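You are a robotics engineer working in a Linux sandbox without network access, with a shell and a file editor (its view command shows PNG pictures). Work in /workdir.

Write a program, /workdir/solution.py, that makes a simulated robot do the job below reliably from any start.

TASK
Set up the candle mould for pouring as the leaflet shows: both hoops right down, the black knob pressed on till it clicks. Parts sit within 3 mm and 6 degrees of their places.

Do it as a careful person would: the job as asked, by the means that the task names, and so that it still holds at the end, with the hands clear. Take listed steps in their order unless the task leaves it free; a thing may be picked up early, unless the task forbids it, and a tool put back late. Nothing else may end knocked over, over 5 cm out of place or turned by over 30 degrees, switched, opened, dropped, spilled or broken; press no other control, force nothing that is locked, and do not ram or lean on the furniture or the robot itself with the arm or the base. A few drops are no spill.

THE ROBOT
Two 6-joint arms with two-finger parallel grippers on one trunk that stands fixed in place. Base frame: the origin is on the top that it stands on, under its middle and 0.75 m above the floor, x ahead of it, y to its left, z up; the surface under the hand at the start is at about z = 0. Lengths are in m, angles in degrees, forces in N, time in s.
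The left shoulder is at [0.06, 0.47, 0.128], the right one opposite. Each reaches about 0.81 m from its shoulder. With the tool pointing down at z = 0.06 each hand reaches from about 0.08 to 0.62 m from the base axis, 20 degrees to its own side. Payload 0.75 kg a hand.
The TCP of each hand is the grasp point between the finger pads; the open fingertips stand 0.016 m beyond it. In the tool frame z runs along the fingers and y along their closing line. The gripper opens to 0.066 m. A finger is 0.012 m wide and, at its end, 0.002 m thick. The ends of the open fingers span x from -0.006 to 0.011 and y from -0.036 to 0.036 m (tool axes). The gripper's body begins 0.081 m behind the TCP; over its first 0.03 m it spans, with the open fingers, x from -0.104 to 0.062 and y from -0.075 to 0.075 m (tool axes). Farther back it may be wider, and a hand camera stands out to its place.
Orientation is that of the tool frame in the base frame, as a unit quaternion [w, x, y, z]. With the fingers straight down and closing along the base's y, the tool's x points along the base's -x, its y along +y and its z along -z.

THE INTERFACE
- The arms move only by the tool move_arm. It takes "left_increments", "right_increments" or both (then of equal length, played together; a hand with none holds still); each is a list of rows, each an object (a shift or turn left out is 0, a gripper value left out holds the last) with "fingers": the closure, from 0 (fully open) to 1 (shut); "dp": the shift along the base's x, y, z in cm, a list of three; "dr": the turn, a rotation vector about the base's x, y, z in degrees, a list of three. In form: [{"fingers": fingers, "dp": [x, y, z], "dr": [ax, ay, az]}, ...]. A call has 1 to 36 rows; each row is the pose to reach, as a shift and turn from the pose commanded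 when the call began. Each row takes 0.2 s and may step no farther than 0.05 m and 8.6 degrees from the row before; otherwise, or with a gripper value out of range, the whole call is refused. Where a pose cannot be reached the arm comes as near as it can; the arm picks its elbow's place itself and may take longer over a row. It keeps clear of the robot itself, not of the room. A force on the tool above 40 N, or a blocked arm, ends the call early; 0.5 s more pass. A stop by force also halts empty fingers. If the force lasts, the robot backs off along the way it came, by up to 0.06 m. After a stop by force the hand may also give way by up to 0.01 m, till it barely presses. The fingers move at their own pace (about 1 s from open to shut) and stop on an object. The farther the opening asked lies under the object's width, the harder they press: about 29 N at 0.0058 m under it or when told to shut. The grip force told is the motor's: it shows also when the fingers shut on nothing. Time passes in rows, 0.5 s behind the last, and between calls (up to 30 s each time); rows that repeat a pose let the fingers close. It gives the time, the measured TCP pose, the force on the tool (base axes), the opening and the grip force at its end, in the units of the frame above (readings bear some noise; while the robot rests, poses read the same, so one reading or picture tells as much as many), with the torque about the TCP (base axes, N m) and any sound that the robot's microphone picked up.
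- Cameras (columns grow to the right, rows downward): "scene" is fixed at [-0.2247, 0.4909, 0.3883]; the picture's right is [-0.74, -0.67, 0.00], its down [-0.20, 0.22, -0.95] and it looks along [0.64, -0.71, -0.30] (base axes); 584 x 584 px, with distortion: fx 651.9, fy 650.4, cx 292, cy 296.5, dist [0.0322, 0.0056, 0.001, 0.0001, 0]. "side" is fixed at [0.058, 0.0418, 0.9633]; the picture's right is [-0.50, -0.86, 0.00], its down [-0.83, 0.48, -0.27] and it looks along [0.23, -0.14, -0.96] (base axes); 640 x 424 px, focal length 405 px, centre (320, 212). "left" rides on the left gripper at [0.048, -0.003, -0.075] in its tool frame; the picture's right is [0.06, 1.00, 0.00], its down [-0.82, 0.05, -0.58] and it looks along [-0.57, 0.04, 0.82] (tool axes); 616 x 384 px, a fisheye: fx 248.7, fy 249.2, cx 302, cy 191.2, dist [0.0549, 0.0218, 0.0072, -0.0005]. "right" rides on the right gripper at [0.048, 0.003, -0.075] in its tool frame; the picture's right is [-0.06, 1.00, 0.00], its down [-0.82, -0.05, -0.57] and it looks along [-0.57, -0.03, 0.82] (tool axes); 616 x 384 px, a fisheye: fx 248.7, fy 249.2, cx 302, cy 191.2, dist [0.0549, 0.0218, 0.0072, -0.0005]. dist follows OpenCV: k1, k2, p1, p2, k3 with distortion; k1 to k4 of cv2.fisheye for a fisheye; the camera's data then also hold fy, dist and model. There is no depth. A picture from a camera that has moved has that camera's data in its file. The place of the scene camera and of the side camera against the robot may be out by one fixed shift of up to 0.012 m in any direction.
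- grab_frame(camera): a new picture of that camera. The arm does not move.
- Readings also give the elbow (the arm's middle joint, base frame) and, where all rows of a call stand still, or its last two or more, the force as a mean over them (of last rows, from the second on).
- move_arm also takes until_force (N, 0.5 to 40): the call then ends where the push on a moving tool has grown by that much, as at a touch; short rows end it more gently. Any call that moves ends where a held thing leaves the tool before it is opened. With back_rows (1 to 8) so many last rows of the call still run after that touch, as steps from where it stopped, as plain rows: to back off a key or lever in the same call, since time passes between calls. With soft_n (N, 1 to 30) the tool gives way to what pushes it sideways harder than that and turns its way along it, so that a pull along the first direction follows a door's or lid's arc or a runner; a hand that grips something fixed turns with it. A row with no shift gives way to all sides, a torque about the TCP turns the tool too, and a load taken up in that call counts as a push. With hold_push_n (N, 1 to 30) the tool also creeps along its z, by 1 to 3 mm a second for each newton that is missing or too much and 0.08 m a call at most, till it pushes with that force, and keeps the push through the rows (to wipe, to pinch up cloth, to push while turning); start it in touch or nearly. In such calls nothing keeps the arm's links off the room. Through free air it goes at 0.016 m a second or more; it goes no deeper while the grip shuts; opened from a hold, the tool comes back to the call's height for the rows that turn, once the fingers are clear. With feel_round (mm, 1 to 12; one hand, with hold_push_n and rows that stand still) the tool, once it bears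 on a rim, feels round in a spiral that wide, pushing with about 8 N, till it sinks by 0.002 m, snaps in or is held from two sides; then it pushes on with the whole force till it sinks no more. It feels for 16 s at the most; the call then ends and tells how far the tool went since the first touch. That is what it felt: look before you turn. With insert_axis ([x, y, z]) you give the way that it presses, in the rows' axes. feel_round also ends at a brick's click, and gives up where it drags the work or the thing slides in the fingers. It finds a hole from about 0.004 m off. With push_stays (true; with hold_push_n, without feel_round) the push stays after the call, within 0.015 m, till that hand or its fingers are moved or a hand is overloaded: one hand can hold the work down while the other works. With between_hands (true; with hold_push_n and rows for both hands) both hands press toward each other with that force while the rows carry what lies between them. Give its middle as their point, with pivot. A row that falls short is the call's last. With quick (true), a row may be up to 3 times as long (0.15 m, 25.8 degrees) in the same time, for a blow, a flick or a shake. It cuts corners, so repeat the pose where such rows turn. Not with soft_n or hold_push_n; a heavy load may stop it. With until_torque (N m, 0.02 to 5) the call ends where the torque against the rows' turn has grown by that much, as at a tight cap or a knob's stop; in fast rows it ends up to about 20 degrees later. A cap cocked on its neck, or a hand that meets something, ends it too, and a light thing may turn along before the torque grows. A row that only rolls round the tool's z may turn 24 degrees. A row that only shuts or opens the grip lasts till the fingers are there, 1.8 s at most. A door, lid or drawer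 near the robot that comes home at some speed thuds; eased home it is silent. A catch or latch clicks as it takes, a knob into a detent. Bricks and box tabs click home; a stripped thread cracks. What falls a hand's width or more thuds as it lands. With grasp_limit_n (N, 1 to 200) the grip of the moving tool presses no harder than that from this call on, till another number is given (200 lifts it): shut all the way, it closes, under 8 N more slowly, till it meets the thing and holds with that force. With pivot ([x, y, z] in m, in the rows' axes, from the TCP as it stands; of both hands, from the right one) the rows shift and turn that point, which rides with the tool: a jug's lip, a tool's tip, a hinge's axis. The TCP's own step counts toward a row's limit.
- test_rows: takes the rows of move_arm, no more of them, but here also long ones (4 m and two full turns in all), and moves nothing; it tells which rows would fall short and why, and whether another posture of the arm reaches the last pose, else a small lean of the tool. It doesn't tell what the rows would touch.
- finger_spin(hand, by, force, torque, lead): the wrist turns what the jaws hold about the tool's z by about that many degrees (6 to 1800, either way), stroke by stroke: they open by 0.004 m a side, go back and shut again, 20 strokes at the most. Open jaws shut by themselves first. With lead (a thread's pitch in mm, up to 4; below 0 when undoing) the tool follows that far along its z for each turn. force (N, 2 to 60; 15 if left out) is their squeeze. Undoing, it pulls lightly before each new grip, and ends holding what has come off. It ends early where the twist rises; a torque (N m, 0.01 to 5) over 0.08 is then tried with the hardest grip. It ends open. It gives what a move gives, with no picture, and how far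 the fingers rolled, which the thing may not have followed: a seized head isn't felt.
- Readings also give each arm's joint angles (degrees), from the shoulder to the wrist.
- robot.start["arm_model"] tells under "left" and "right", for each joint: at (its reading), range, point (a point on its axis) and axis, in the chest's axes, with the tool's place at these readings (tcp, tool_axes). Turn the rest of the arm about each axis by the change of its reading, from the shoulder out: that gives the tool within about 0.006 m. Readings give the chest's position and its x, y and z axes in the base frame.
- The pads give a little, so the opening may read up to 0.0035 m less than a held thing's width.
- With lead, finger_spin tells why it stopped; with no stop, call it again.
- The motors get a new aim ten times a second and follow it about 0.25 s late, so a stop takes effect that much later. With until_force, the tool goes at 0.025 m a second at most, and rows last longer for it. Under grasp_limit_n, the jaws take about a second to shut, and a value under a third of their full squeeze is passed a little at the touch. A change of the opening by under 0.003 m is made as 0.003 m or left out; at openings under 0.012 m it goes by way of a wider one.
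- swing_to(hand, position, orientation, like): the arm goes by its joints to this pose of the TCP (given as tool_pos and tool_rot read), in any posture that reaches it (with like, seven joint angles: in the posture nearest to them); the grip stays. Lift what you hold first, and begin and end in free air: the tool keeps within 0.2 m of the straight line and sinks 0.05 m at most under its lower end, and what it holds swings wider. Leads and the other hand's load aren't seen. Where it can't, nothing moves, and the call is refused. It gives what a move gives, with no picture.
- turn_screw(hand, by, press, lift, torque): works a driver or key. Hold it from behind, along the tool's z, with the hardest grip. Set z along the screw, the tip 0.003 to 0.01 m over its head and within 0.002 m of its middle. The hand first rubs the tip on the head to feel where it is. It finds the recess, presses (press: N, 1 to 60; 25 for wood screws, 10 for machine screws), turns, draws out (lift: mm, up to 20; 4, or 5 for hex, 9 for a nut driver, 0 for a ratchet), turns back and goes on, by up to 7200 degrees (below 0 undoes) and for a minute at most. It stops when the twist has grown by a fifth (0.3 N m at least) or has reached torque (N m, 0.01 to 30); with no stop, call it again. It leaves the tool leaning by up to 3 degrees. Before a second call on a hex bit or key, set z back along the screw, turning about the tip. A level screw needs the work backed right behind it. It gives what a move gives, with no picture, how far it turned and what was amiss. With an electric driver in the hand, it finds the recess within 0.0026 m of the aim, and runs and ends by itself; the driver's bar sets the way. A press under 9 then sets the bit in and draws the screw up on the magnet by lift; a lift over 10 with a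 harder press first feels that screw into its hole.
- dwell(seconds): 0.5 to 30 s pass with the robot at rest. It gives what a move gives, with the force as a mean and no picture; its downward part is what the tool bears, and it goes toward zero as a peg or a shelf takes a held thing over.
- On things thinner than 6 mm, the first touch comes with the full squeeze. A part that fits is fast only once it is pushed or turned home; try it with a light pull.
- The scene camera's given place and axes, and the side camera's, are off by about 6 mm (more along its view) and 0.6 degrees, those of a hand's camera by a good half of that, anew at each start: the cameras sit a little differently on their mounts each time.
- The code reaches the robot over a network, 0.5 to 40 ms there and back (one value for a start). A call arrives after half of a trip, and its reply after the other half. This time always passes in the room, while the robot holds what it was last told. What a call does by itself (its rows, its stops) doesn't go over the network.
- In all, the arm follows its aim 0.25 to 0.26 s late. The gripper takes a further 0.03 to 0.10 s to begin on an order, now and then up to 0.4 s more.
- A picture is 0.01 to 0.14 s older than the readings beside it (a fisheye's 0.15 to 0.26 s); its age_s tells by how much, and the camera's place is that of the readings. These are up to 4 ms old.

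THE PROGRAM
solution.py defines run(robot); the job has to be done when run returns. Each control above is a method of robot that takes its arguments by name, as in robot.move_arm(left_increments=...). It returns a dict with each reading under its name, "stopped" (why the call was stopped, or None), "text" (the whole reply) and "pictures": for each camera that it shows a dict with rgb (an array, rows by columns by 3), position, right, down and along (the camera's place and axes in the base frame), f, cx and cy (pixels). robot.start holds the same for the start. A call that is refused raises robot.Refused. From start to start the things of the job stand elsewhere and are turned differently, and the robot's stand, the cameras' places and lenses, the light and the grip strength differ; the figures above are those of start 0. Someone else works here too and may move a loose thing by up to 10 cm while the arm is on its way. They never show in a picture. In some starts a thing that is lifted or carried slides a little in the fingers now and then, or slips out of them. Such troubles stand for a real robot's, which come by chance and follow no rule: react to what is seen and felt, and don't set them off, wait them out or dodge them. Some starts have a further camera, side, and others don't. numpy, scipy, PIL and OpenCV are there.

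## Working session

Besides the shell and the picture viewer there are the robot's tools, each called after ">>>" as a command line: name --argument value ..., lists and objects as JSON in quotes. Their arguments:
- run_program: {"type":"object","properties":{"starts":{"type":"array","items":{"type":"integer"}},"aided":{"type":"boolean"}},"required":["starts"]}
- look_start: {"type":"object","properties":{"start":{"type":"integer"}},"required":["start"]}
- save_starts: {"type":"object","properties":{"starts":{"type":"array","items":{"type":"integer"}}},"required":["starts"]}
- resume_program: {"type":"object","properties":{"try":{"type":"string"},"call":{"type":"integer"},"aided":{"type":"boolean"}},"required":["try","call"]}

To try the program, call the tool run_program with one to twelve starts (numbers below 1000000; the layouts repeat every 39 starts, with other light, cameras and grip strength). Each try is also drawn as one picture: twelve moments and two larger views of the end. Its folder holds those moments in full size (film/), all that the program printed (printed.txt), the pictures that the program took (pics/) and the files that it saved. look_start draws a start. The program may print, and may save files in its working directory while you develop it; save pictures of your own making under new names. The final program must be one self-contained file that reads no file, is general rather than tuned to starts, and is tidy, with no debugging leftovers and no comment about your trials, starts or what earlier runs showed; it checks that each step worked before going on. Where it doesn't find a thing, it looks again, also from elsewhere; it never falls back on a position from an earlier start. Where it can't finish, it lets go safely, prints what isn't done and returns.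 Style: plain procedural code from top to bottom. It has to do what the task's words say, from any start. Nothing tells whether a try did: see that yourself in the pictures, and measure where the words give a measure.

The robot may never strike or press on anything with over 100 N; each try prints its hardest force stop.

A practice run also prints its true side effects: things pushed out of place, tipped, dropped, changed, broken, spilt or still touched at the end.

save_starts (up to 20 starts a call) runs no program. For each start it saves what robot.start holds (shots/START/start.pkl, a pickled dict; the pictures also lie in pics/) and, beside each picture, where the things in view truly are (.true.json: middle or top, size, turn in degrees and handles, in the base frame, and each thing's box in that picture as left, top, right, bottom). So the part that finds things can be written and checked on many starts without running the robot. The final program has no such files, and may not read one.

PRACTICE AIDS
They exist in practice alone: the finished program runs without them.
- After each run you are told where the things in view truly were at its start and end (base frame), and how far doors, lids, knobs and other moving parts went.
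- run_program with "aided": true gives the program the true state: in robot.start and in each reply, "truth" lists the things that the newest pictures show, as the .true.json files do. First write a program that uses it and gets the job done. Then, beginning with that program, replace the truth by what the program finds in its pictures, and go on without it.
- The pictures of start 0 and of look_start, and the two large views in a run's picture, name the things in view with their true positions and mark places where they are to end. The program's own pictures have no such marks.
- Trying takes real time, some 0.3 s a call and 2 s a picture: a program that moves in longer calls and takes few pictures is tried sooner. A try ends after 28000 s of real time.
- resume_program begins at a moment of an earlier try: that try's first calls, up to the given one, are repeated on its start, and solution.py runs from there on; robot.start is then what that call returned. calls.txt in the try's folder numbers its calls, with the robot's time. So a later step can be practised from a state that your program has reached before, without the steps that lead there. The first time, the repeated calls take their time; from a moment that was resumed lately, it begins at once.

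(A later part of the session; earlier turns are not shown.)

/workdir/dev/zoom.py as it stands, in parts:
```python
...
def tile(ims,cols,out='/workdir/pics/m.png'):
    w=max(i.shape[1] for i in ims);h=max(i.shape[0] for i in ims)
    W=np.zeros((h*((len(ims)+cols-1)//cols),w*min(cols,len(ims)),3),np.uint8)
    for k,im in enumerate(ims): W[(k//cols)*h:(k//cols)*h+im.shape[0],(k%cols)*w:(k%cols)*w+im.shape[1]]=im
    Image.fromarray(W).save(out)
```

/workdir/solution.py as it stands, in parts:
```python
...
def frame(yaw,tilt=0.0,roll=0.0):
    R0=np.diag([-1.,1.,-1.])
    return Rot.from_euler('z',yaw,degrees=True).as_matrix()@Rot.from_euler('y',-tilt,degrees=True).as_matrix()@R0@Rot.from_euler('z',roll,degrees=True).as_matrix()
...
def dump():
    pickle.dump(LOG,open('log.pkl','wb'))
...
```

```bash
mkdir -p /workdir/src && cd /workdir && cat > src/a_shapes.py <<'E'
"""Assemble the candle mould: pin, two halves, both hoops, collar, bar and knob.

All places are in the board's frame: the origin is on the table under the middle of the
mould base, x points away from the robot, y to its left and z up.  Shapes are given in mm,
everything else in metres and radians.
"""
import cv2
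import numpy as np
from scipy.spatial import ConvexHull
from scipy.spatial.transform import Rotation

MM = 0.001
DEG = np.pi / 180
UP = np.array([0.0, 0.0, 1.0])


# ---------------------------------------------------------------- geometry

def rx(a):
    return np.array([[1, 0, 0], [0, np.cos(a), -np.sin(a)], [0, np.sin(a), np.cos(a)]])


def ry(a):
    return np.array([[np.cos(a), 0, np.sin(a)], [0, 1, 0], [-np.sin(a), 0, np.cos(a)]])


def rz(a):
    return np.array([[np.cos(a), -np.sin(a), 0], [np.sin(a), np.cos(a), 0], [0, 0, 1]])


def turn(vector):
    return Rotation.from_rotvec(vector).as_matrix()


def rotvec(R):
    return Rotation.from_matrix(R).as_rotvec()


def norm(v):
    return np.linalg.norm(v, axis=-1)


def wrap(angle):
    return (angle + np.pi) % (2 * np.pi) - np.pi


def hull(points, tone, lines=()):
    """A convex solid; lines are those of its edges that show in a picture."""
    points = np.array(points, float) * MM
    mid = points.mean(0)
    return dict(planes=np.unique(ConvexHull(points).equations.round(9), axis=0), tone=tone,
                lines=list(np.array(lines, float) * MM), mid=mid, size=norm(points - mid).max())


def box(x0, x1, y0, y1, z0, z1, tone, lines=None):
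    corners = [(x, y, z) for x in (x0, x1) for y in (y0, y1) for z in (z0, z1)]
    if lines is None:
        lines = [(corners[i], corners[i | b]) for i in range(8) for b in (1, 2, 4) if not i & b]
    return hull(corners, tone, lines)


def lathe(profile, tone, at=(0, 0), half=False):
    """A solid of revolution from (radius, height) pairs; a half one lies on the side of +x."""
    P = np.array(profile, float) * MM
    low, high = P[:, 1].min(), P[:, 1].max()
    at = np.r_[at, 0] * MM
    lines = [np.array([(0, s * a[0], a[1]), (0, s * b[0], b[1])])
             for s in (-1, 1) for a, b in zip(P, np.roll(P, -1, 0)) if half]
    return dict(profile=P, lines=lines, tone=tone, at=at, half=half,
                mid=at + UP * (low + high) / 2, size=np.hypot(P[:, 0].max(), (high - low) / 2))


def body(solids, p=(0, 0, 0), R=np.eye(3)):
    return dict(solids=solids, p=np.array(p, float), R=np.array(R, float))


def world(b, X):
    return np.asarray(X) @ b["R"].T + b["p"]


def local(b, X):
    return (np.asarray(X) - b["p"]) @ b["R"]


def carried(frame, b):
    """The body b, given in the frame's axes, in the board's."""
    return dict(b, p=world(frame, b["p"]), R=frame["R"] @ b["R"])


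def relative(frame, b):
    """The body b, given in the board's axes, in the frame's."""
    return dict(b, p=local(frame, b["p"]), R=frame["R"].T @ b["R"])


def lathe_hits(s, o, d):
    o = o - s["at"]
    P, Q = s["profile"], np.roll(s["profile"], -1, 0)
    dx, dy, dz = d[:, 0:1], d[:, 1:2], d[:, 2:3] + 1e-12
    flat = P[:, 1] == Q[:, 1]
    t = (P[flat, 1] - o[2]) / dz
    r = np.hypot(o[0] + t * dx, o[1] + t * dy)
    hits = [np.where((r - P[flat, 0]) * (r - Q[flat, 0]) <= 0, t, np.inf)]
    walls = ~flat & (P[:, 0] + Q[:, 0] > 0)
    A, B = P[walls], Q[walls]
    slope = (B[:, 0] - A[:, 0]) / (B[:, 1] - A[:, 1])
    r0 = A[:, 0] + slope * (o[2] - A[:, 1])
    a = dx * dx + dy * dy - (slope * dz) ** 2 + 1e-15
    b = o[0] * dx + o[1] * dy - r0 * slope * dz
    disc = b * b - a * (o[0] ** 2 + o[1] ** 2 - r0 * r0)
    for sign in (-1, 1):
        t = (-b + sign * np.sqrt(np.maximum(disc, 0))) / a
        z = o[2] + t * dz
        hits.append(np.where((disc >= 0) & ((z - A[:, 1]) * (z - B[:, 1]) <= 0), t, np.inf))
    t = np.hstack(hits)
    t[t <= 0] = np.inf
    if s["half"]:
        t[o[0] + np.minimum(t, 9) * dx < 0] = np.inf
        cut = -o[0] / (dx + 1e-12)
        r, z = np.abs(o[1] + cut * dy), o[2] + cut * dz
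        crossed = ((A[:, 1] > z) != (B[:, 1] > z)) & (r < A[:, 0] + slope * (z - A[:, 1]))
        inside = crossed.sum(1, keepdims=True) % 2 == 1
        t = np.hstack([t, np.where(inside & (cut > 0), cut, np.inf)])
    return t.min(1)


def hull_hits(s, o, d):
    n, c = s["planes"][:, :3], s["planes"][:, 3]
    facing = d @ n.T
    t = -(n @ o + c) / np.where(facing == 0, 1e-12, facing)
    enter = np.where(facing < 0, t, 0).max(1)
    leave = np.where(facing >= 0, t, np.inf).min(1)
    return np.where(enter <= leave, enter, np.inf)


def cast(bodies, eye, rays):
    """How far each ray from the eye goes, and the tone of what it meets."""
    depth = np.full(len(rays), np.inf)
    tone = np.full(len(rays), "", dtype="U8")
    for b in bodies:
        o, d = local(b, eye), rays @ b["R"]
        for s in b["solids"]:
            v = s["mid"] - o
            along = d @ v
            near = np.flatnonzero((v @ v - along ** 2 <= (1.01 * s["size"]) ** 2) & (along > -s["size"]))
            if len(near):
                t = (hull_hits if "planes" in s else lathe_hits)(s, o, d[near])
                first = t < depth[near]
                depth[near[first]], tone[near[first]] = t[first], s["tone"]
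    return depth, tone


def outline(b, eye, step):
    """Points and tangents along a body's edges and silhouettes, a viewing angle of step apart."""
    o = local(b, eye)
    points, tangents = [], []
    for s in b["solids"]:
        lines = list(s["lines"])
        gap = step * max(norm(s["mid"] - o), 0.05)
        if "profile" in s:
            e = o - s["at"]
            for (r, z), (r1, z1) in zip(s["profile"], np.roll(s["profile"], -1, 0)):
                if r > 0:
                    n = max(8, int(2 * np.pi * r / gap))
                    a = (np.arange(n) + 0.5) * 2 * np.pi / n
                    a = a[np.cos(a) > 0] if s["half"] else a
                    points.append(np.c_[r * np.cos(a), r * np.sin(a), 0 * a + z] + s["at"])
                    tangents.append(np.c_[-np.sin(a), np.cos(a), 0 * a])
                if z1 > z and r + r1 > 0:
                    c = (r + (r1 - r) / (z1 - z) * (e[2] - z)) / (norm(e[:2]) + 1e-9)
                    for side in (-1, 1) if abs(c) < 1 else ():
                        a = np.arctan2(e[1], e[0]) + side * np.arccos(c)
                        u = np.array([np.cos(a), np.sin(a)])
                        if u[0] > 0 or not s["half"]:
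                            lines.append(np.array([np.r_[r * u, z], np.r_[r1 * u, z1]]) + s["at"])
        for A, B in lines:
            length = norm(B - A)
            n = int(length / gap + 0.5)
            if n:
                points.append(A + np.outer((np.arange(n) + 0.5) / n, B - A))
                tangents.append(np.tile((B - A) / length, (n, 1)))
    return np.vstack(points), np.vstack(tangents)


# ---------------------------------------------------------------- the kit's shapes

MAT = 9 * MM
MAT_X, MAT_Y = (-148.5, 189), (-379, 379)
STANDS = [(70, 130, 24, 24, 21), (50, -225, 9, 12, 16)]
PEGS = [(-40, 138, 8.8, 18.8), (-40, 223, 8.8, 18.8), (70, 230, 2.3, 15), (50, -225, 2.8, 22)]


def loop(corners, z):
    return [((*a, z), (*b, z)) for a, b in zip(corners, corners[1:] + corners[:1])]


def board_solids():
    rim = [(MAT_X[i], MAT_Y[j]) for i, j in ((0, 0), (1, 0), (1, 1), (0, 1))]
    solids = [box(*MAT_X, *MAT_Y, 8.5, 8.8, "green", loop(rim, 9.4))]
    for sx, sy in ((1, 1), (1, -1), (-1, 1), (-1, -1)):
        bracket = [(sx * x, sy * y) for x, y in ((61, 61), (33, 61), (33, 53), (53, 53), (53, 33), (61, 33))]
        lines = loop(bracket, 9.4) + loop(bracket, 15) + [((*c, 9.4), (*c, 15)) for c in bracket]
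        solids.append(box(sx * 33, sx * 61, sy * 53, sy * 61, 9.4, 15, "wood", lines))
        solids.append(box(sx * 53, sx * 61, sy * 33, sy * 61, 9.4, 15, "wood", []))
    solids += [box(x - w, x + w, y - d, y + d, 9.4, top, "wood") for x, y, w, d, top in STANDS]
    solids += [lathe([(0, 9.4), (r, 9.4), (r, top), (0, top)], "wood", (x, y)) for x, y, r, top in PEGS]
    return solids


BOARD = board_solids()
BASE = [box(-52, 52, -52, 52, 9.4, 25, "black"),
        lathe([(23.8, 25), (31, 25), (31, 35), (25, 35), (23.8, 33)], "black"),
        lathe([(0, 25), (4.1, 25), (0, 25.01)], "hole")]
SHAPES = {
    "pin": [lathe([(0, 0), (3.55, 0), (3.55, 10), (17.3, 10), (17.3, 14), (15.5, 16), (3, 16),
                   (3, 154.5), (1.5, 156), (0, 156)], "steel")],
    "half": [lathe([(18, 0), (23, 0), (23, 60), (21, 62), (21, 100), (18, 100)], "steel", half=True)],
    "red": [lathe([(24.8, 0), (28.4, 0), (28.4, 16), (24.8, 16), (23.4, 14.2), (23.4, 1.8)], "red")],
    "blue": [lathe([(22.9, 0), (26.5, 0), (26.5, 16), (22.9, 16), (21.5, 14.2), (21.5, 1.8)], "blue")],
    "collar": [lathe([(23, 0), (26, 0), (26, 12), (29, 28), (25.3, 28), (18, 12.5), (18, 12),
                      (21.5, 12), (21.5, 1.5)], "white")],
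    "bar": [lathe([(4.5, 0), (8, 0), (8, 14), (4.5, 14), (3.4, 12.5), (3.4, 1.5)], "brass"),
            box(7.4, 33, -6, 6, 0, 6, "brass"), box(-33, -7.4, -6, 6, 0, 6, "brass")],
    "knob": [lathe([(0, 0), (9.9, 0), (9.9, 18), (7, 21), (0, 21)], "black")],
}

# One finger in the tool's axes, with y counted outward from its tip.
FINGER_EDGES = np.array([[(11.0, -0.2, 15.15), (-0.9, -0.2, 15.4)], [(-0.9, -0.2, 15.4), (-26.9, 7.0, -56.9)],
                         [(10.0, 2.8, 11.05), (20.45, 26.7, -42.4)], [(23.25, 8.65, -42.2), (24.5, 17.5, -42.9)],
                         [(13.55, 6.7, -46.8), (18.7, 7.35, -52.3)], [(14.6, 7.7, -55.9), (-2.4, 7.2, -56.1)],
                         [(1.1, 2.2, -5.8), (-18.3, 7.5, -59.4)]])
FINGER_HULLS = [np.array([(11.3, -0.4, 15.6), (-1, -0.4, 15.6), (11.3, 2, 15.6), (-1, 2, 15.6), (20, 4.5, -42),
                          (21, 27, -42.4), (-27.2, 6.7, -57), (-27.2, 27, -57)]),
                np.array([(x, y, z) for x, z in ((20, -38), (25.5, -43), (27.5, -52), (22, -66), (22, -90),
                                                 (-27, -90), (-27, -58), (0, -40)) for y in (6, 30)])]
FINGERS = {side: [hull(points * [1, side, 1], "finger") for points in FINGER_HULLS] for side in (-1, 1)}


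def finger_bodies(tool, opening):
    return [body(FINGERS[side], world(tool, [0, side * opening / 2, 0]), tool["R"]) for side in (-1, 1)]


E
cat > src/b_vision.py <<'E'
# ---------------------------------------------------------------- pictures

def project(cam, X):
    Y = local(cam, X)
    r = np.hypot(Y[..., 0], Y[..., 1]) + 1e-12
    t = np.arctan2(r, Y[..., 2])
    t2, k = np.minimum(t, 1.5) ** 2, cam["dist"]
    scale = t * (1 + t2 * (k[0] + t2 * (k[1] + t2 * (k[2] + t2 * k[3])))) / r
    return Y[..., :2] * scale[..., None] * cam["focal"] + cam["centre"]


def rays_of(cam, uv):
    xy = (uv - cam["centre"]) / cam["focal"]
    d, k = norm(xy) + 1e-12, cam["dist"]
    t = d
    for _ in range(12):
        t2 = t * t
        t = 0.5 * t + 0.5 * d / (1 + t2 * (k[0] + t2 * (k[1] + t2 * (k[2] + t2 * k[3]))))
    return np.concatenate([xy * (np.sin(t) / d)[..., None], np.cos(t)[..., None]], -1) @ cam["R"].T


def in_view(cam, uv):
    size = np.array(cam["img"].shape[1::-1])
    return ((uv > 4) & (uv < size - 5)).all(-1) & (norm(uv - cam["centre"]) < 295)


def sample(image, uv):
    flat = uv.reshape(-1, 2).astype(np.float32)
    grid = np.vstack([flat, np.zeros((1024 - len(flat) % 1024, 2), np.float32)]).reshape(-1, 1024, 2)
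    out = cv2.remap(image, grid, None, cv2.INTER_LINEAR, borderMode=cv2.BORDER_REPLICATE)
    return out.reshape((-1,) + image.shape[2:])[:len(flat)].reshape(uv.shape[:-1] + image.shape[2:])


def blur(image, sigma):
    return cv2.GaussianBlur(image.astype(np.float32), (0, 0), sigma)


def greenness(img):
    """1 on the mat and 0 elsewhere."""
    r, g, b = img.transpose(2, 0, 1)
    excess = np.minimum(g - r, 1.5 * (g - b)) / (g + 15)
    usual = np.median(excess[excess > 0.1]) if (excess > 0.1).sum() > 500 else 0.2
    return np.clip((excess / usual - 0.2) / 0.6, 0, 1).astype(np.float32)


def own_fingers(cam):
    return [carried(cam, finger) for finger in cam["fingers"]]


def select(edges, keep):
    return {key: value[keep] for key, value in edges.items()}


def seen_edges(cam, b, others, spacing=3.0):
    """The points of a body's edges that this camera sees, with the tones expected on both sides."""
    X, T = outline(b, cam["p"], spacing / cam["focal"][0])
    scene = [b] + others + own_fingers(cam)
    sight = world(b, X) - cam["p"]
    keep = np.flatnonzero(in_view(cam, project(cam, world(b, X))))
    distance = norm(sight[keep])
    keep = keep[cast(scene, cam["p"], sight[keep] / distance[:, None])[0] > distance - 0.3 * MM]
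    X, T = X[keep], T[keep]
    uv = project(cam, world(b, X))
    along = project(cam, world(b, X + 1e-5 * T)) - uv
    across = along[:, ::-1] * [-1, 1] / (norm(along)[:, None] + 1e-12)
    tone = cast(scene, cam["p"], rays_of(cam, np.vstack([uv - across, uv + across])))[1].reshape(2, -1).T
    to_green = (tone[:, 1] == "green").astype(float) - (tone[:, 0] == "green")
    return select(dict(X=X, uv=uv, across=across, tone=tone, to_green=to_green), (tone != "finger").all(1))


def colour_steps(cam, edges, reach):
    """The three strongest colour steps across each edge point: their offsets (px) and strengths."""
    s = np.arange(-reach - 1, reach + 1.01, 0.5)
    n = edges["across"]
    line = edges["uv"][:, None] + s[None, :, None] * n[:, None]
    profile = np.mean([sample(cam["img"], line + k * n[:, None, ::-1] * [1, -1]) for k in (-1, 0, 1)], 0)
    step = norm(profile[:, 2:] - profile[:, :-2])
    a, b, c = step[:, :-2], step[:, 1:-1], step[:, 2:]
    peak = np.where((b >= a) & (b > c), b, 0)
    i, k = np.arange(len(n))[:, None], np.argsort(-peak, axis=1)[:, :3]
    offset = s[2:-2][k] + 0.25 * (a - c)[i, k] / np.minimum((a - 2 * b + c)[i, k], -1e-6)
    return np.where(peak[i, k] > 0, offset, 99), peak[i, k] / (3 + 0.04 * profile.mean((1, 2))[:, None])


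def green_steps(cam, edges, reach):
    """As colour_steps, but only steps onto the mat count, and only the expected way round."""
    s = np.arange(-reach - 2, reach + 2.01)
    profile = sample(cam["green"], edges["uv"][:, None] + s[None, :, None] * edges["across"][:, None])
    step = (profile[:, 2:] - profile[:, :-2]) * edges["to_green"][:, None]
    a, b, c = step[:, :-2], step[:, 1:-1], step[:, 2:]
    peak = np.where((b >= a) & (b > c) & (b > 0.2), b, 0)
    k = np.argsort(-peak, axis=1)[:, :3]
    strength = np.take_along_axis(peak, k, 1)
    return np.where(strength > 0, s[2:-2][k], 99), 4 * strength


def match(moved, offset, strength, scale):
    """Pair each edge point with its likeliest step: the distance left and a weight."""
    left = moved[:, None] - offset
    weight = np.minimum(strength / 2, 1) ** 2 / (1 + (left / scale) ** 2) ** 2
    i, k = np.arange(len(left)), weight.argmax(1)
    return left[i, k], weight[i, k]


COARSE = [(green_steps, 20, 8), (green_steps, 12, 4), (green_steps, 6, 2)]
NEAR = [(colour_steps, 8, 3)]
FINE = [(colour_steps, 4, 1.5), (colour_steps, 3, 0.8), (colour_steps, 2, 0.8)]


def spread(turns, shifts, axes=np.eye(3)):
    """A pose's covariance from its spread about (degrees) and along (mm) three axes."""
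    both = np.kron(np.eye(2), axes)
    return both @ np.diag(np.r_[np.ones(3) * turns * DEG, np.ones(3) * shifts * MM] ** 2) @ both.T


def refine(cams, b, others, cov, stages, pivot=np.zeros(3), prior=None):
    """Fit a body's pose to the edges in the pictures; cov is the prior's, about the body's point pivot."""
    b, prior, info = dict(b), prior or b, np.linalg.inv(cov)
    for finder, reach, scale in stages:
        found = []
        for cam in cams:
            edges = seen_edges(cam, b, others)
            if finder is green_steps:
                edges = select(edges, edges["to_green"] != 0)
            if len(edges["uv"]):
                found.append((cam, edges, *finder(cam, edges, reach)))
        for _ in range(4):
            centre = world(b, pivot)
            H, weights = info.copy(), np.zeros(0)
            g = info @ np.r_[rotvec(b["R"] @ prior["R"].T), centre - world(prior, pivot)]
            for cam, edges, offset, strength in found:
                W = world(b, edges["X"])
                uv = project(cam, W)
                D = np.stack([((project(cam, W + 1e-5 * a) - uv) * edges["across"]).sum(1) for a in np.eye(3)], 1)
                J = 1e5 * np.c_[np.cross(W - centre, D), D] / max(scale, 1)
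                left, weight = match(((uv - edges["uv"]) * edges["across"]).sum(1), offset, strength, scale)
                H += J.T @ (J * weight[:, None])
                g += J.T @ (weight * left) / max(scale, 1)
                weights = np.r_[weights, weight]
            step = -np.linalg.solve(H, g)
            b["R"] = turn(step[:3]) @ b["R"]
            b["p"] = centre + step[3:] - b["R"] @ pivot
    return dict(b, cov=np.linalg.inv(H), support=weights.sum(), fit=weights.sum() / (len(weights) + 5))


def finger_points(opening, count):
    """Points on both fingers' edges, and the edges' directions; the far ones show only when well open."""
    edges = FINGER_EDGES[:count] * MM
    X = np.vstack([A + np.outer(np.linspace(0.08, 0.92, int(norm(B - A) / (1.2 * MM))), B - A) for A, B in edges])
    T = np.vstack([np.tile(B - A, (int(norm(B - A) / (1.2 * MM)), 1)) for A, B in edges])
    X = X + [0, opening / 2, 0]
    return np.vstack([X, X * [1, -1, 1]]), np.vstack([T, T * [1, -1, 1]])


def fit_mount(cams, mount):
    """Where the camera truly sits on its hand, from the open fingers' edges: its offset and covariance."""
    def pixels(X, x):
        return project(dict(cams[0], R=turn(x[:3]) @ mount["R"], p=mount["p"] + x[3:]), X)

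    def edges_at(count, x):
        X, T = finger_points(np.mean([cam["opening"] for cam in cams]), count)
        along = pixels(X + 1e-4 * T, x) - pixels(X, x)
        return dict(X=X, uv=pixels(X, x), across=along[:, ::-1] * [-1, 1] / norm(along)[:, None])

    dark = blur(np.mean([np.log(cam["img"].max(2) + 10) for cam in cams], 0), 2.0)
    edges = edges_at(3, np.zeros(6))
    outward = edges["across"] * np.repeat([-3, 3], len(edges["X"]) // 2)[:, None]
    steps = np.arange(-10, 10.1, 1.25) * MM
    shifts = np.stack(np.meshgrid(steps, steps, steps), -1).reshape(-1, 1, 3)
    uv = pixels(edges["X"] - shifts, np.zeros(6))
    contrast = np.clip(sample(dark, uv + outward) - sample(dark, uv - outward), -0.6, 0.6)
    x = np.r_[0, 0, 0, shifts[(contrast * in_view(cams[0], uv)).sum(1).argmax(), 0]]
    info = np.linalg.inv(spread(0.3, 4))
    for reach, scale in [(6, 2.5)] * 3 + [(4, 1.3)] * 3 + [(3, 0.8)] * 3:
        edges = edges_at(len(FINGER_EDGES), x)
        J = 1e6 * np.array([((pixels(edges["X"], x + 1e-6 * a) - edges["uv"]) * edges["across"]).sum(1)
                            for a in np.eye(6)]).T
        H, g = info.copy(), info @ x
        for cam in cams:
            left, weight = match(np.zeros(len(J)), *colour_steps(cam, edges, reach), scale)
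            weight = weight * in_view(cam, edges["uv"]) / len(cams)
            H += J.T @ (J * weight[:, None])
            g += J.T @ (weight * left)
        x = x - np.linalg.solve(H, g)
    return x, np.linalg.inv(H)


def best_turn(cam, b, pivot):
    """The body, turned about a point by up to 8 degrees so that its outline best matches the mat's."""
    edges = seen_edges(cam, b, [], 5.0)
    edges = select(edges, edges["to_green"] != 0)
    W = world(b, edges["X"])
    moves = np.stack([1e4 * (project(cam, W + 1e-4 * np.cross(a, W - pivot)) - edges["uv"]) for a in np.eye(3)])
    angles = np.arange(-8, 8.1, 0.8) * DEG
    turns = np.stack(np.meshgrid(angles, angles, angles), -1).reshape(-1, 3)
    uv = edges["uv"] + np.tensordot(turns, moves, 1)
    green, side = blur(cam["green"], 2.0), 3 * edges["across"] * edges["to_green"][:, None]
    R = turn(turns[(sample(green, uv + side) - sample(green, uv - side)).sum(1).argmax()])
    return dict(b, R=R @ b["R"], p=pivot + R @ (b["p"] - pivot))


def plan_view(cam, image, grid, z):
    """The image as it falls on a level plane, and where that plane is in sight."""
    uv = project(cam, np.dstack([grid, np.full(grid.shape[:2], z)]))
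    return sample(image, uv), in_view(cam, uv) & (sample(free_of_fingers(cam), uv) > 0.99)


def free_of_fingers(cam):
    if "free" not in cam:
        height, width = cam["green"].shape
        uv = np.stack(np.meshgrid(np.arange(0.0, width, 4), np.arange(0.0, height, 4)), -1) + 1.5
        free = np.isinf(cast(own_fingers(cam), cam["p"], rays_of(cam, uv).reshape(-1, 3))[0])
        free = cv2.erode(free.reshape(uv.shape[:2]).astype(np.float32), np.ones((3, 3)))
        cam["free"] = cv2.resize(free, (width, height))
    return cam["free"]


def ground_grid(centre, half_x, half_y, step):
    xs, ys = np.arange(-half_x, half_x, step), np.arange(-half_y, half_y, step)
    return np.stack(np.meshgrid(centre[0] + xs, centre[1] + ys, indexing="ij"), -1)


def spot_base(cam):
    """The likeliest place of the base, a square that is not green with mat all round it, and its score."""
    grid = ground_grid(cam["p"], 0.35, 0.4, 4 * MM)
    green, seen = plan_view(cam, cam["green"], grid, 18 * MM)
    value = ((2 * green - 1) * seen).astype(np.float32)
    inner, gap, outer = (cv2.boxFilter(value, -1, (n, n), normalize=False) for n in (25, 31, 41))
    score = (outer - gap) / (41 ** 2 - 31 ** 2) - inner / 25 ** 2
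    best = np.unravel_index(score.argmax(), score.shape)
    return grid[best], score[best]


E
cat > src/c_arms.py <<'E'
# ---------------------------------------------------------------- the arms

HANDS = ("left", "right")
SHOULDER = {"left": np.array([0.06, 0.47, 0.128]), "right": np.array([0.06, -0.47, 0.128])}
JOINT_SIGN = {"left": np.array([-1, 1, 1, -1, 1, -1]), "right": np.ones(6)}
UPPER_ARM, FOREARM, WRIST_TO_TCP = np.array([0.05955, 0, 0.3]), 0.3, 0.1997
WRIST_TO_TOOL = np.array([[0, 0, 1.0], [0, 1, 0], [-1, 0, 0]])
LOWEST, HIGHEST = np.array([-120, -95, 10, -165, 8, -168]) * DEG, np.array([120, 66, 172, 165, 122, 168]) * DEG
FULL_OPENING = 0.066

ARM = {hand: {} for hand in HANDS}
SCENE = {}
PARTS = {}


def chain(q):
    """The tool's pose seen from the shoulder, with each joint's axis and a point on it."""
    waist = rz(q[0])
    upper = waist @ ry(q[1])
    fore = upper @ ry(q[2] - np.pi / 2)
    rolled = fore @ rx(q[3])
    hand = rolled @ ry(q[4]) @ rx(q[5])
    elbow = upper @ UPPER_ARM
    wrist = elbow + FOREARM * fore[:, 0]
    return dict(p=wrist + WRIST_TO_TCP * hand[:, 0], R=hand @ WRIST_TO_TOOL,
                axes=np.array([UP, waist[:, 1], waist[:, 1], fore[:, 0], rolled[:, 1], hand[:, 0]]),
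                points=np.array([0 * UP, 0 * UP, elbow, wrist, wrist, wrist]))


def jacobian(links, point):
    """How the joints turn (first three rows) and shift a point that rides with the tool."""
    return np.c_[links["axes"], np.cross(links["axes"], point - links["points"])].T


def joints_for(p, R):
    """The joint angles for a tool pose seen from the shoulder; None where it is out of reach."""
    wrist = p - WRIST_TO_TCP * R[:, 2]
    d, upper = norm(wrist), norm(UPPER_ARM)
    if not 0.05 < d < upper + FOREARM:
        return None
    rise = np.arctan2(wrist[2], norm(wrist[:2])) + np.arccos((upper ** 2 + d * d - FOREARM ** 2) / (2 * upper * d))
    bend = np.arccos((upper ** 2 + FOREARM ** 2 - d * d) / (2 * upper * FOREARM))
    waist = np.arctan2(wrist[1], wrist[0])
    shoulder = np.pi / 2 - rise - np.arctan2(UPPER_ARM[0], UPPER_ARM[2])
    elbow = 1.5 * np.pi - shoulder - rise - bend
    M = (rz(waist) @ ry(shoulder + elbow - np.pi / 2)).T @ R @ WRIST_TO_TOOL.T
    return np.array([waist, shoulder, elbow, np.arctan2(M[1, 0], -M[2, 0]),
                     np.arccos(np.clip(M[0, 0], -1, 1)), np.arctan2(M[0, 1], M[0, 2])])


def upright(yaw, tilt=0.0):
    """Fingers down and the camera looking along yaw; tilt swings the fingers that way too."""
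    return rz(yaw) @ ry(-tilt) @ np.diag([-1.0, 1.0, -1.0])


def sag(q):
    """How far gravity draws each joint from its aim."""
    links = chain(q)
    elbow, wrist = links["points"][2:4]
    masses = [(elbow / 2, 0.8, 2), ((elbow + wrist) / 2, 0.75, 3), (wrist + 0.09 * links["R"][:, 2], 0.9, 6)]
    torque = sum(-9.81 * mass * jacobian(links, centre)[5] * (np.arange(6) < n) for centre, mass, n in masses)
    return 0.153 * DEG * torque


def heed(reply):
    """Take up a reply's readings; the joint angles are sharpened with the tool's pose."""
    for hand in HANDS:
        w, x, y, z = reply[hand + "_tool_rot"]
        p, R = reply[hand + "_tool_pos"] - SHOULDER[hand], Rotation.from_quat([x, y, z, w]).as_matrix()
        q = np.delete(reply[hand + "_joint angles"], 2) * DEG * JOINT_SIGN[hand]
        links = chain(q)
        weight = 1 / np.repeat([6e-4, 5e-5, 8e-4], [3, 3, 6])
        A = np.vstack([jacobian(links, links["p"]), np.eye(6)]) * weight[:, None]
        b = np.r_[rotvec(R @ links["R"].T), p - links["p"], np.zeros(6)] * weight
        ARM[hand].update(q=q + np.linalg.lstsq(A, b, rcond=None)[0], opening=reply[hand + "_opening"])
    return reply


def wake(robot):
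    """Set up each arm as the readings have it, before anything is known of the board."""
    heed(robot.start)
    PARTS.clear()
    SCENE.update(board=body(BOARD), base=body(BASE))
    for hand in HANDS:
        arm, picture, model = ARM[hand], robot.start["pictures"][hand], robot.start["arm_model"][hand]
        tool = dict(p=np.array(robot.start[hand + "_tool_pos"]), R=np.array(model["tool_axes"]).T)
        mount = relative(tool, dict(p=picture["position"], R=picture_axes(picture)))
        arm.update(mount=dict(p=mount["p"], R=turn(rotvec(mount["R"]))), holds=None, shots=[],
                   errors=np.r_[np.zeros(6), SHOULDER[hand], np.zeros(6)],
                   aim=chain(arm["q"] - 0.8 * sag(arm["q"])), bias=np.zeros(6),
                   friction=np.array([0.27, 0.2, 0.25, 0.08, 0.1, 0.33]) * DEG)


def picture_axes(picture):
    return np.array([picture["right"], picture["down"], picture["along"]], float).T


# An arm's errors are: six joint offsets, its shoulder's place, and its camera's turn and shift on the mount.

def tool_at(errors, q):
    links = chain(q + errors[:6])
    return dict(p=links["p"] + errors[6:9], R=links["R"])


def tool_of(hand):
    return tool_at(ARM[hand]["errors"], ARM[hand]["q"])


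def camera_at(arm, errors, q):
    mount = dict(p=arm["mount"]["p"] + errors[12:], R=turn(errors[9:12]) @ arm["mount"]["R"])
    return carried(tool_at(errors, q), mount)


def camera_jacobian(arm, q):
    errors = arm["errors"]
    links, J = chain(q + errors[:6]), np.zeros((6, 15))
    J[:, :6] = jacobian(links, camera_at(arm, errors, q)["p"] - errors[6:9])
    J[3:, 6:9] = np.eye(3)
    J[:, 9:] = np.kron(np.eye(2), links["R"])
    return J


def pose_camera(cam, errors):
    """Set the picture's pose, and that of the fingers in it, by the arm's errors."""
    cam.update(camera_at(ARM[cam["hand"]], errors, cam["q"]))
    cam["tool"] = tool_at(errors, cam["q"])
    cam["fingers"] = [relative(cam, f) for f in finger_bodies(cam["tool"], cam["opening"])]
    return cam


def photograph(robot, hand):
    arm, picture = ARM[hand], robot.grab_frame(camera=hand)["pictures"][hand]
    R = picture_axes(picture) @ arm["mount"]["R"].T
    p = picture["position"] - R @ arm["mount"]["p"] - SHOULDER[hand]
    links = chain(arm["q"])
    miss = np.r_[0.3 * rotvec(R @ links["R"].T), p - links["p"]]
    J = jacobian(links, links["p"]) * np.repeat([0.3, 1], 3)[:, None]
    arm["q"] = arm["q"] + np.linalg.solve(J.T @ J + 1e-3 * np.eye(6), J.T @ miss)
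    img = blur(picture["rgb"], 0.6)
    cam = dict(hand=hand, q=arm["q"], opening=arm["opening"], img=img, green=greenness(img), dist=picture["dist"],
               focal=np.array([picture["f"], picture["fy"]]), centre=np.array([picture["cx"], picture["cy"]]))
    return pose_camera(cam, arm["errors"])


def calibrate(arm):
    """Fit the arm's errors to its pictures of the board; those taken near its present pose count most."""
    here = chain(arm["shots"][-1]["q"])
    for _ in range(3):
        H = arm["prior_info"].copy()
        g = H @ (arm["prior"] - arm["errors"])
        for shot in arm["shots"]:
            there, cam = chain(shot["q"]), camera_at(arm, arm["errors"], shot["q"])
            far = min(3, norm(there["p"] - here["p"]) / 0.05 + norm(rotvec(there["R"] @ here["R"].T)))
            info = np.linalg.inv(shot["cov"] + spread(0.04, 0.2) * (1 + far) ** 2)
            miss = np.r_[rotvec(shot["R"] @ cam["R"].T), shot["p"] - cam["p"]]
            info /= 1 + miss @ info @ miss / 25 * (len(arm["shots"]) > 3)
            J = camera_jacobian(arm, shot["q"])
            H += J.T @ info @ J
            g += J.T @ info @ miss
        arm["errors"] = arm["errors"] + np.linalg.solve(H, g)
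    arm["cov"] = np.linalg.inv(H)


def things(cam=None, without=None):
    """The loose parts as last seen; a held one rides with the tool of the picture, if it is that hand's."""
    out = [part for name, part in PARTS.items() if name != without]
    for hand, arm in ARM.items():
        if arm["holds"] and arm["holds"]["name"] != without:
            out.append(carried(cam["tool"] if cam and cam["hand"] == hand else tool_of(hand), arm["holds"]))
    return out


def register(cam, guess=None):
    """Match the board in a picture and learn the arm's errors from it.  True if it matched."""
    arm = ARM[cam["hand"]]
    pose_camera(cam, arm["errors"])
    J = camera_jacobian(arm, cam["q"])
    cov = 9 * J @ arm["cov"] @ J.T + spread(0.3, 1.5)
    doubt = np.sqrt(np.trace(cov[:3, :3])) / DEG
    board = start = body(BOARD + BASE)
    if doubt > 6:
        start = best_turn(cam, board, cam["p"]) if guess is None else best_turn(cam, body(BOARD + BASE, guess), guess)
    stages = (COARSE if doubt > 2 else NEAR if doubt > 1 else []) + FINE
    found = refine([cam], start, things(cam), cov, stages, local(start, cam["p"]), start)
    trace("register", cam, found, doubt)
    if found["fit"] < 0.45 or found["support"] < (120 if doubt > 2 else 30):
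        return False
    arm["shots"].append(dict(relative(found, dict(p=cam["p"], R=cam["R"])), q=cam["q"], cov=found["cov"]))
    calibrate(arm)
    pose_camera(cam, arm["errors"])
    return True


def look(robot, hand):
    cam = photograph(robot, hand)
    register(cam)
    return cam


# ---------------------------------------------------------------- moving

def joints_to(hand, pose):
    """The joint readings at which the tool truly has this pose; None where it can't."""
    errors = ARM[hand]["errors"]
    q = joints_for(pose["p"] - errors[6:9], pose["R"])
    if q is None or q[2] < LOWEST[2]:
        return None
    q = wrap(q - errors[:6])
    return q if (q >= LOWEST).all() and (q <= HIGHEST).all() else None


def joint_path(hand, q0, q1, step):
    """Rows from one posture to another, the TCP on a straight line, gentle at both ends."""
    errors = ARM[hand]["errors"][:6]
    a, b = chain(q0 + errors), chain(q1 + errors)
    swing = max(np.abs(q1 - q0).max(), norm(rotvec(b["R"] @ a["R"].T)))
    n = int(np.ceil(1.3 * max(norm(b["p"] - a["p"]) / step, swing / (5 * DEG)) + 0.5))
    path = []
    for t in np.arange(1, n + 1) / n:
        t = 0.5 * t + 0.25 * (1 - np.cos(np.pi * t))
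        between = q0 + t * (q1 - q0) + errors
        q = joints_for(a["p"] + t * (b["p"] - a["p"]), chain(between)["R"])
        path.append((between if q is None else between + wrap(q - between)) - errors)
    return path


def send(robot, hand, aims, fingers=None, **options):
    """Play joint aims as rows, with rows put in between where a step would be too long."""
    arm, poses = ARM[hand], []
    for q in aims:
        last, new = poses[-1] if poses else arm["aim"], chain(q)
        swing = rotvec(new["R"] @ last["R"].T)
        n = int(max(norm(new["p"] - last["p"]) / 0.048, norm(swing) / (8.3 * DEG))) + 1
        poses += [dict(p=last["p"] + t * (new["p"] - last["p"]), R=turn(t * swing) @ last["R"])
                  for t in np.arange(1, n + 1) / n]
    for i in range(0, len(poses), 36):
        rows = [dict(dp=(100 * (pose["p"] - arm["aim"]["p"])).tolist(),
                     dr=(rotvec(pose["R"] @ arm["aim"]["R"].T) / DEG).tolist()) for pose in poses[i:i + 36]]
        if fingers is not None:
            rows = [dict(row, fingers=float(fingers)) for row in rows]
        reply = heed(robot.move_arm(**{hand + "_increments": rows}, **options))
        arm["aim"] = poses[i:i + 36][-1]
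        if reply["stopped"]:
            arm["aim"] = chain(arm["q"] - sag(arm["q"]) + arm["bias"])
            break
    return reply


def drive(robot, hand, path, fingers=None, free=True, **options):
    """Follow joint postures, leading each joint by its sag and friction.  Free moves tune that lead."""
    arm = ARM[hand]
    postures, aims = [arm["q"]] + path, []
    for i, q in enumerate(path):
        way = np.clip((q - postures[max(0, i - 3)]) / (0.15 * DEG), -1, 1)
        droop = sag(q)
        neutral = q - droop + arm["bias"]
        aims.append(neutral + way * (arm["friction"] + 0.4 * np.abs(droop)))
    reply = send(robot, hand, aims + [aims[-1], aims[-1], neutral], fingers, **options)
    miss = path[-1] - arm["q"]
    if free and not reply["stopped"]:
        miss = np.clip(miss, -0.5 * DEG, 0.5 * DEG) * (np.abs(way) == 1)
        arm["bias"] += 0.12 * miss
        arm["friction"] = np.maximum(0, arm["friction"] + 0.08 * miss * way)
    trace("drive", hand, path[-1], arm["q"], way, reply)
    return reply


def go(robot, hand, poses, fingers=None, step=0.035, **options):
    """Take the tool through true poses on straight lines."""
    path = [ARM[hand]["q"]]
    for pose in poses:
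        q = joints_to(hand, pose)
        if q is None:
            raise RuntimeError(f"the {hand} hand can't reach {pose['p'].round(3)}")
        path += joint_path(hand, path[-1], q, step)
    return drive(robot, hand, path[1:], fingers, **options)


def robot_pose(hand, x, y, z, yaw, tilt):
    """A tool pose given in the robot's own frame, with its angles in degrees."""
    return dict(p=np.array([x, y, z]) - SHOULDER[hand] + ARM[hand]["errors"][6:9], R=upright(yaw * DEG, tilt * DEG))


# ---------------------------------------------------------------- getting to know the board

SURVEY = {"right": [(0.30, -0.19, 0.26, 0, 0), (0.31, -0.12, 0.25, 15, -18), (0.38, -0.17, 0.27, -10, 14),
                    (0.38, -0.38, 0.25, 5, 14), (0.28, -0.37, 0.25, -15, -18), (0.33, -0.28, 0.25, 80, -10)],
          "left": [(0.31, 0.07, 0.25, -25, 0), (0.30, 0.12, 0.24, 0, -18), (0.38, 0.12, 0.25, 10, 14),
                   (0.33, 0.16, 0.24, -85, -5)]}
PARK = {"left": (0.30, 0.42, 0.25, -10, 0), "right": (0.30, -0.50, 0.25, 0, 0)}


def park(robot, hand):
    home = robot_pose(hand, *PARK[hand])
    if norm(tool_of(hand)["p"] - home["p"]) > 0.03:
        go(robot, hand, [home])


def survey(robot, hand):
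    cams = []
    for pose in SURVEY[hand]:
        go(robot, hand, [robot_pose(hand, *pose)], fingers=0)
        cams.append(photograph(robot, hand))
    return cams


def learn_arm(hand, cams, base):
    """Calibrate an arm from its survey; base is the base's rough place in the robot's frame."""
    arm = ARM[hand]
    mount, mount_cov = fit_mount(cams, arm["mount"])
    cov = np.diag(np.r_[np.array([3, 1.5, 1.5, 3, 2, 3]) * DEG, 0.02, 0.02, 0.003, np.zeros(6)] ** 2)
    cov[9:, 9:] = mount_cov + spread(0.05, 0.1)
    prior = np.r_[np.zeros(6), SHOULDER[hand] - np.r_[base, 0], mount]
    arm.update(prior=prior, prior_info=np.linalg.inv(cov), errors=prior, cov=cov, shots=[])
    spots = [spot_base(pose_camera(cam, prior)) for cam in cams]
    waiting = sorted(range(len(cams)), key=lambda i: -spots[i][1])
    for _ in range(2):
        for i in list(waiting):
            guess = np.r_[spots[i][0], 0] if not arm["shots"] and spots[i][1] > 1 else None
            if register(cams[i], guess):
                waiting.remove(i)
    if len(arm["shots"]) < 2:
        raise RuntimeError(f"the {hand} camera doesn't find the board")
    for cam in cams:
        pose_camera(cam, arm["errors"])


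def get_bearings(robot):
    """Photograph the board with both hands and calibrate both arms on it."""
    park(robot, "left")
    cams = survey(robot, "right")
    park(robot, "right")
    left_cams = survey(robot, "left")
    park(robot, "left")
    learn_arm("right", cams, max((spot_base(cam) for cam in cams), key=lambda spot: spot[1])[0])
    learn_arm("left", left_cams, (SHOULDER["right"] - ARM["right"]["errors"][6:9])[:2])
    return cams + left_cams


E
cat > src/z_dev.py <<'E'
# ======== development harness (not part of the final program)
import pickle as _pk, os as _os, time as _time, copy as _copy
_LOG=[]; _TR=[]; _HOOK=[]
def trace(tag,*a):
    for h in _HOOK: h(tag,*a)
    if tag=='drive': _TR.append((tag,a[0],a[1],a[2],a[3],len(_LOG)))
class _Rec:
    def __init__(s,robot): s._r=robot; s.start=robot.start; s.Refused=robot.Refused; _LOG.append(('start',{},robot.start))
    def __getattr__(s,n):
        f=getattr(s._r,n)
        def call(**k):
            r=f(**k); _LOG.append((n,k,r)); return r
        return call
_run=run
def run(robot):
    t0=_time.process_time()
    try: _run(_Rec(robot))
    except Exception:
        import traceback; traceback.print_exc()
    finally:
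        print('cpu %.0f s, calls %d, pictures %d'%(_time.process_time()-t0,len(_LOG)-1,sum(n=='grab_frame' for n,k,r in _LOG)))
        if not _os.environ.get('REPLAY'): _pk.dump(_LOG,open('log.pkl','wb')); _pk.dump(_TR,open('tr.pkl','wb'))
E
cat > src/x_survey.py <<'E'
def run(robot):
    wake(robot)
    cams = get_bearings(robot)
    for h in HANDS: print(h, len(ARM[h]["shots"]), (ARM[h]["errors"]/np.r_[[DEG]*6,[MM]*3,[DEG]*3,[MM]*3]).round(1).tolist())
E
cat src/a_shapes.py src/b_vision.py src/c_arms.py src/x_survey.py src/z_dev.py > solution.py
python3 - <<'E'
import pickle,numpy as np,sys
sys.path.insert(0,'/workdir')
import solution as S
class R: start=pickle.load(open('/workdir/shots/3/start.pkl','rb'))
S.wake(R)
for h in S.HANDS:
    print(S.ARM[h]['mount']['p'],np.degrees(S.rotvec(S.ARM[h]['mount']['R'])),np.degrees(S.ARM[h]['q']),S.ARM[h]['aim']['R'].round(4))
    for p in S.SURVEY[h]+[S.PARK[h]]: print(np.degrees(S.joints_to(h,S.robot_pose(h,*p))).round())
E
```

```text
[ 0.04822044 -0.00274124 -0.07449964] [-28.13457134 -26.46882063  83.6428897 ] [-0.26897887 -3.57553824 88.96432026  0.10854959 95.72083271 -0.12854758] [[-1.      0.0023 -0.0017]
 [ 0.0023  1.      0.0019]
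 [ 0.0017  0.0019 -1.    ]]
[-58.  25.  50.   0. 105. -33.]
[-49.  22.  60. -14. 110. -53.]
[-53.  19.  61.  12.  93. -61.]
[-50.  13.  70.   3. 100.  35.]
[-12. -21. 107.   0.  94.  -2.]
[ 0.04799949  0.00195256 -0.07515709] [-26.92934578 -28.53793644  90.237216  ] [  7.10428683 -18.96944842 102.88172756  -0.11245738  97.03945396
   6.98519923] [[-1.     -0.0018 -0.0023]
 [-0.0018  1.     -0.0022]
 [ 0.0023 -0.0022 -1.    ]]
[49.  2. 81.  0. 97. 49.]
[ 50.  27.  50.  12. 118.  39.]
[ 49.  11.  69. -12.  93.  57.]
[ 18. -14. 102.  -3.  78.  13.]
[ 17. -13. 102.  10. 106.  33.]
[ 39.  -1.  87.  -7. 101. -42.]
[ -7. -22. 108.   0.  94.  -7.]
```

```bash
cd /workdir; python3 - <<'E'
import pickle,numpy as np,sys
sys.path.insert(0,'/workdir')
import solution as S
np.set_printoptions(precision=2,suppress=True,linewidth=200)
M=[]
for i in range(39):
    class R: start=pickle.load(open(f'/workdir/shots/{i}/start.pkl','rb'))
    S.wake(R); M.append([np.r_[S.ARM[h]['mount']['p']*1e3,np.degrees(S.rotvec(S.ARM[h]['mount']['R']))] for h in S.HANDS])
print(np.mean(M,0),np.std(M,0))
L=pickle.load(open('runs/005_start4/log.pkl','rb')); D=[]
for t,r in L:
    if 'state' in r and 'right' in r['pictures']:
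        S.heed(r['state']); p=r['pictures']['right']; l=S.chain(S.ARM['right']['q'])
        m=S.relative(dict(p=l['p']+S.SHOULDER['right'],R=l['R']),dict(p=p['position'],R=S.picture_axes(p)))
        D.append(np.r_[m['p']*1e3,np.degrees(S.rotvec(m['R'])),(l['p']+S.SHOULDER['right']-r['state']['right_tool_pos'])*1e3])
print(np.array(D))
E
```

```text
[[ 48.18  -2.9  -74.23 -28.08 -26.44  83.62]
 [ 47.75   2.53 -75.23 -26.87 -28.52  90.2 ]] [[0.32 0.25 0.22 0.06 0.05 0.05]
 [0.72 0.67 0.15 0.06 0.05 0.05]]
[[ 48.43   1.89 -75.52 -26.84 -28.47  90.3   -0.01  -0.02   0.  ]
 [ 48.59   2.34 -75.12 -26.82 -28.49  90.33   0.01   0.02   0.02]
 [ 48.46   2.13 -75.14 -26.79 -28.53  90.34   0.01   0.02   0.02]
 [ 48.68   2.19 -75.11 -26.85 -28.5   90.25   0.03   0.02   0.02]
 [ 48.32   2.19 -75.14 -26.81 -28.51  90.26   0.03   0.02   0.02]
 [ 48.67   1.87 -75.23 -26.85 -28.46  90.3    0.03   0.01   0.02]
 [ 48.73   1.93 -75.07 -26.82 -28.52  90.33   0.01   0.     0.01]
 [ 48.56   2.2  -75.14 -26.91 -28.46  90.32  -0.01  -0.03  -0.02]
 [ 48.64   2.03 -75.01 -26.83 -28.55  90.33  -0.01  -0.01  -0.01]
 [ 48.65   1.95 -75.12 -26.86 -28.45  90.32   0.01   0.02   0.03]
 [ 48.53   1.72 -75.12 -26.91 -28.54  90.32   0.01  -0.     0.  ]
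 [ 48.39   1.95 -75.39 -26.84 -28.5   90.31   0.02   0.01   0.02]
 [ 48.5    2.05 -75.36 -26.85 -28.51  90.31   0.01   0.     0.02]
 [ 47.14   2.38 -75.16 -26.8  -28.59  90.27  -0.     0.01   0.  ]
 [ 48.43   2.01 -75.29 -26.87 -28.53  90.34   0.01   0.01   0.01]
 [ 47.12   2.15 -75.3  -26.74 -28.58  90.3   -0.    -0.01   0.01]
 [ 48.23   1.72 -75.18 -26.81 -28.57  90.31  -0.01  -0.01   0.01]
 [ 48.85   2.16 -75.07 -26.88 -28.47  90.28  -0.    -0.01   0.01]
 [ 48.96   1.89 -74.84 -26.79 -28.44  90.35   0.01   0.02   0.01]
 [ 48.95   2.39 -74.93 -26.84 -28.44  90.28  -0.     0.     0.  ]
 [ 49.08   3.11 -74.82 -26.87 -28.45  90.3    0.01   0.     0.01]
 [ 47.99   1.6  -75.1  -26.82 -28.53  90.28   0.02  -0.01  -0.  ]
 [ 47.29   1.99 -75.36 -26.82 -28.56  90.24   0.01  -0.01   0.02]
 [ 47.29   2.08 -75.39 -26.79 -28.54  90.28   0.01  -0.    -0.01]
 [ 47.62   2.03 -75.24 -26.79 -28.51  90.3    0.     0.     0.01]
 [ 48.89   1.79 -74.8  -26.88 -28.52  90.27  -0.    -0.01   0.  ]
 [ 48.04   1.66 -75.21 -26.84 -28.54  90.29   0.02  -0.     0.01]
 [ 49.24   2.71 -75.15 -26.96 -28.53  90.32   0.01   0.02   0.01]
 [ 48.97   3.22 -74.85 -26.96 -28.5   90.33  -0.01   0.01   0.02]]
```

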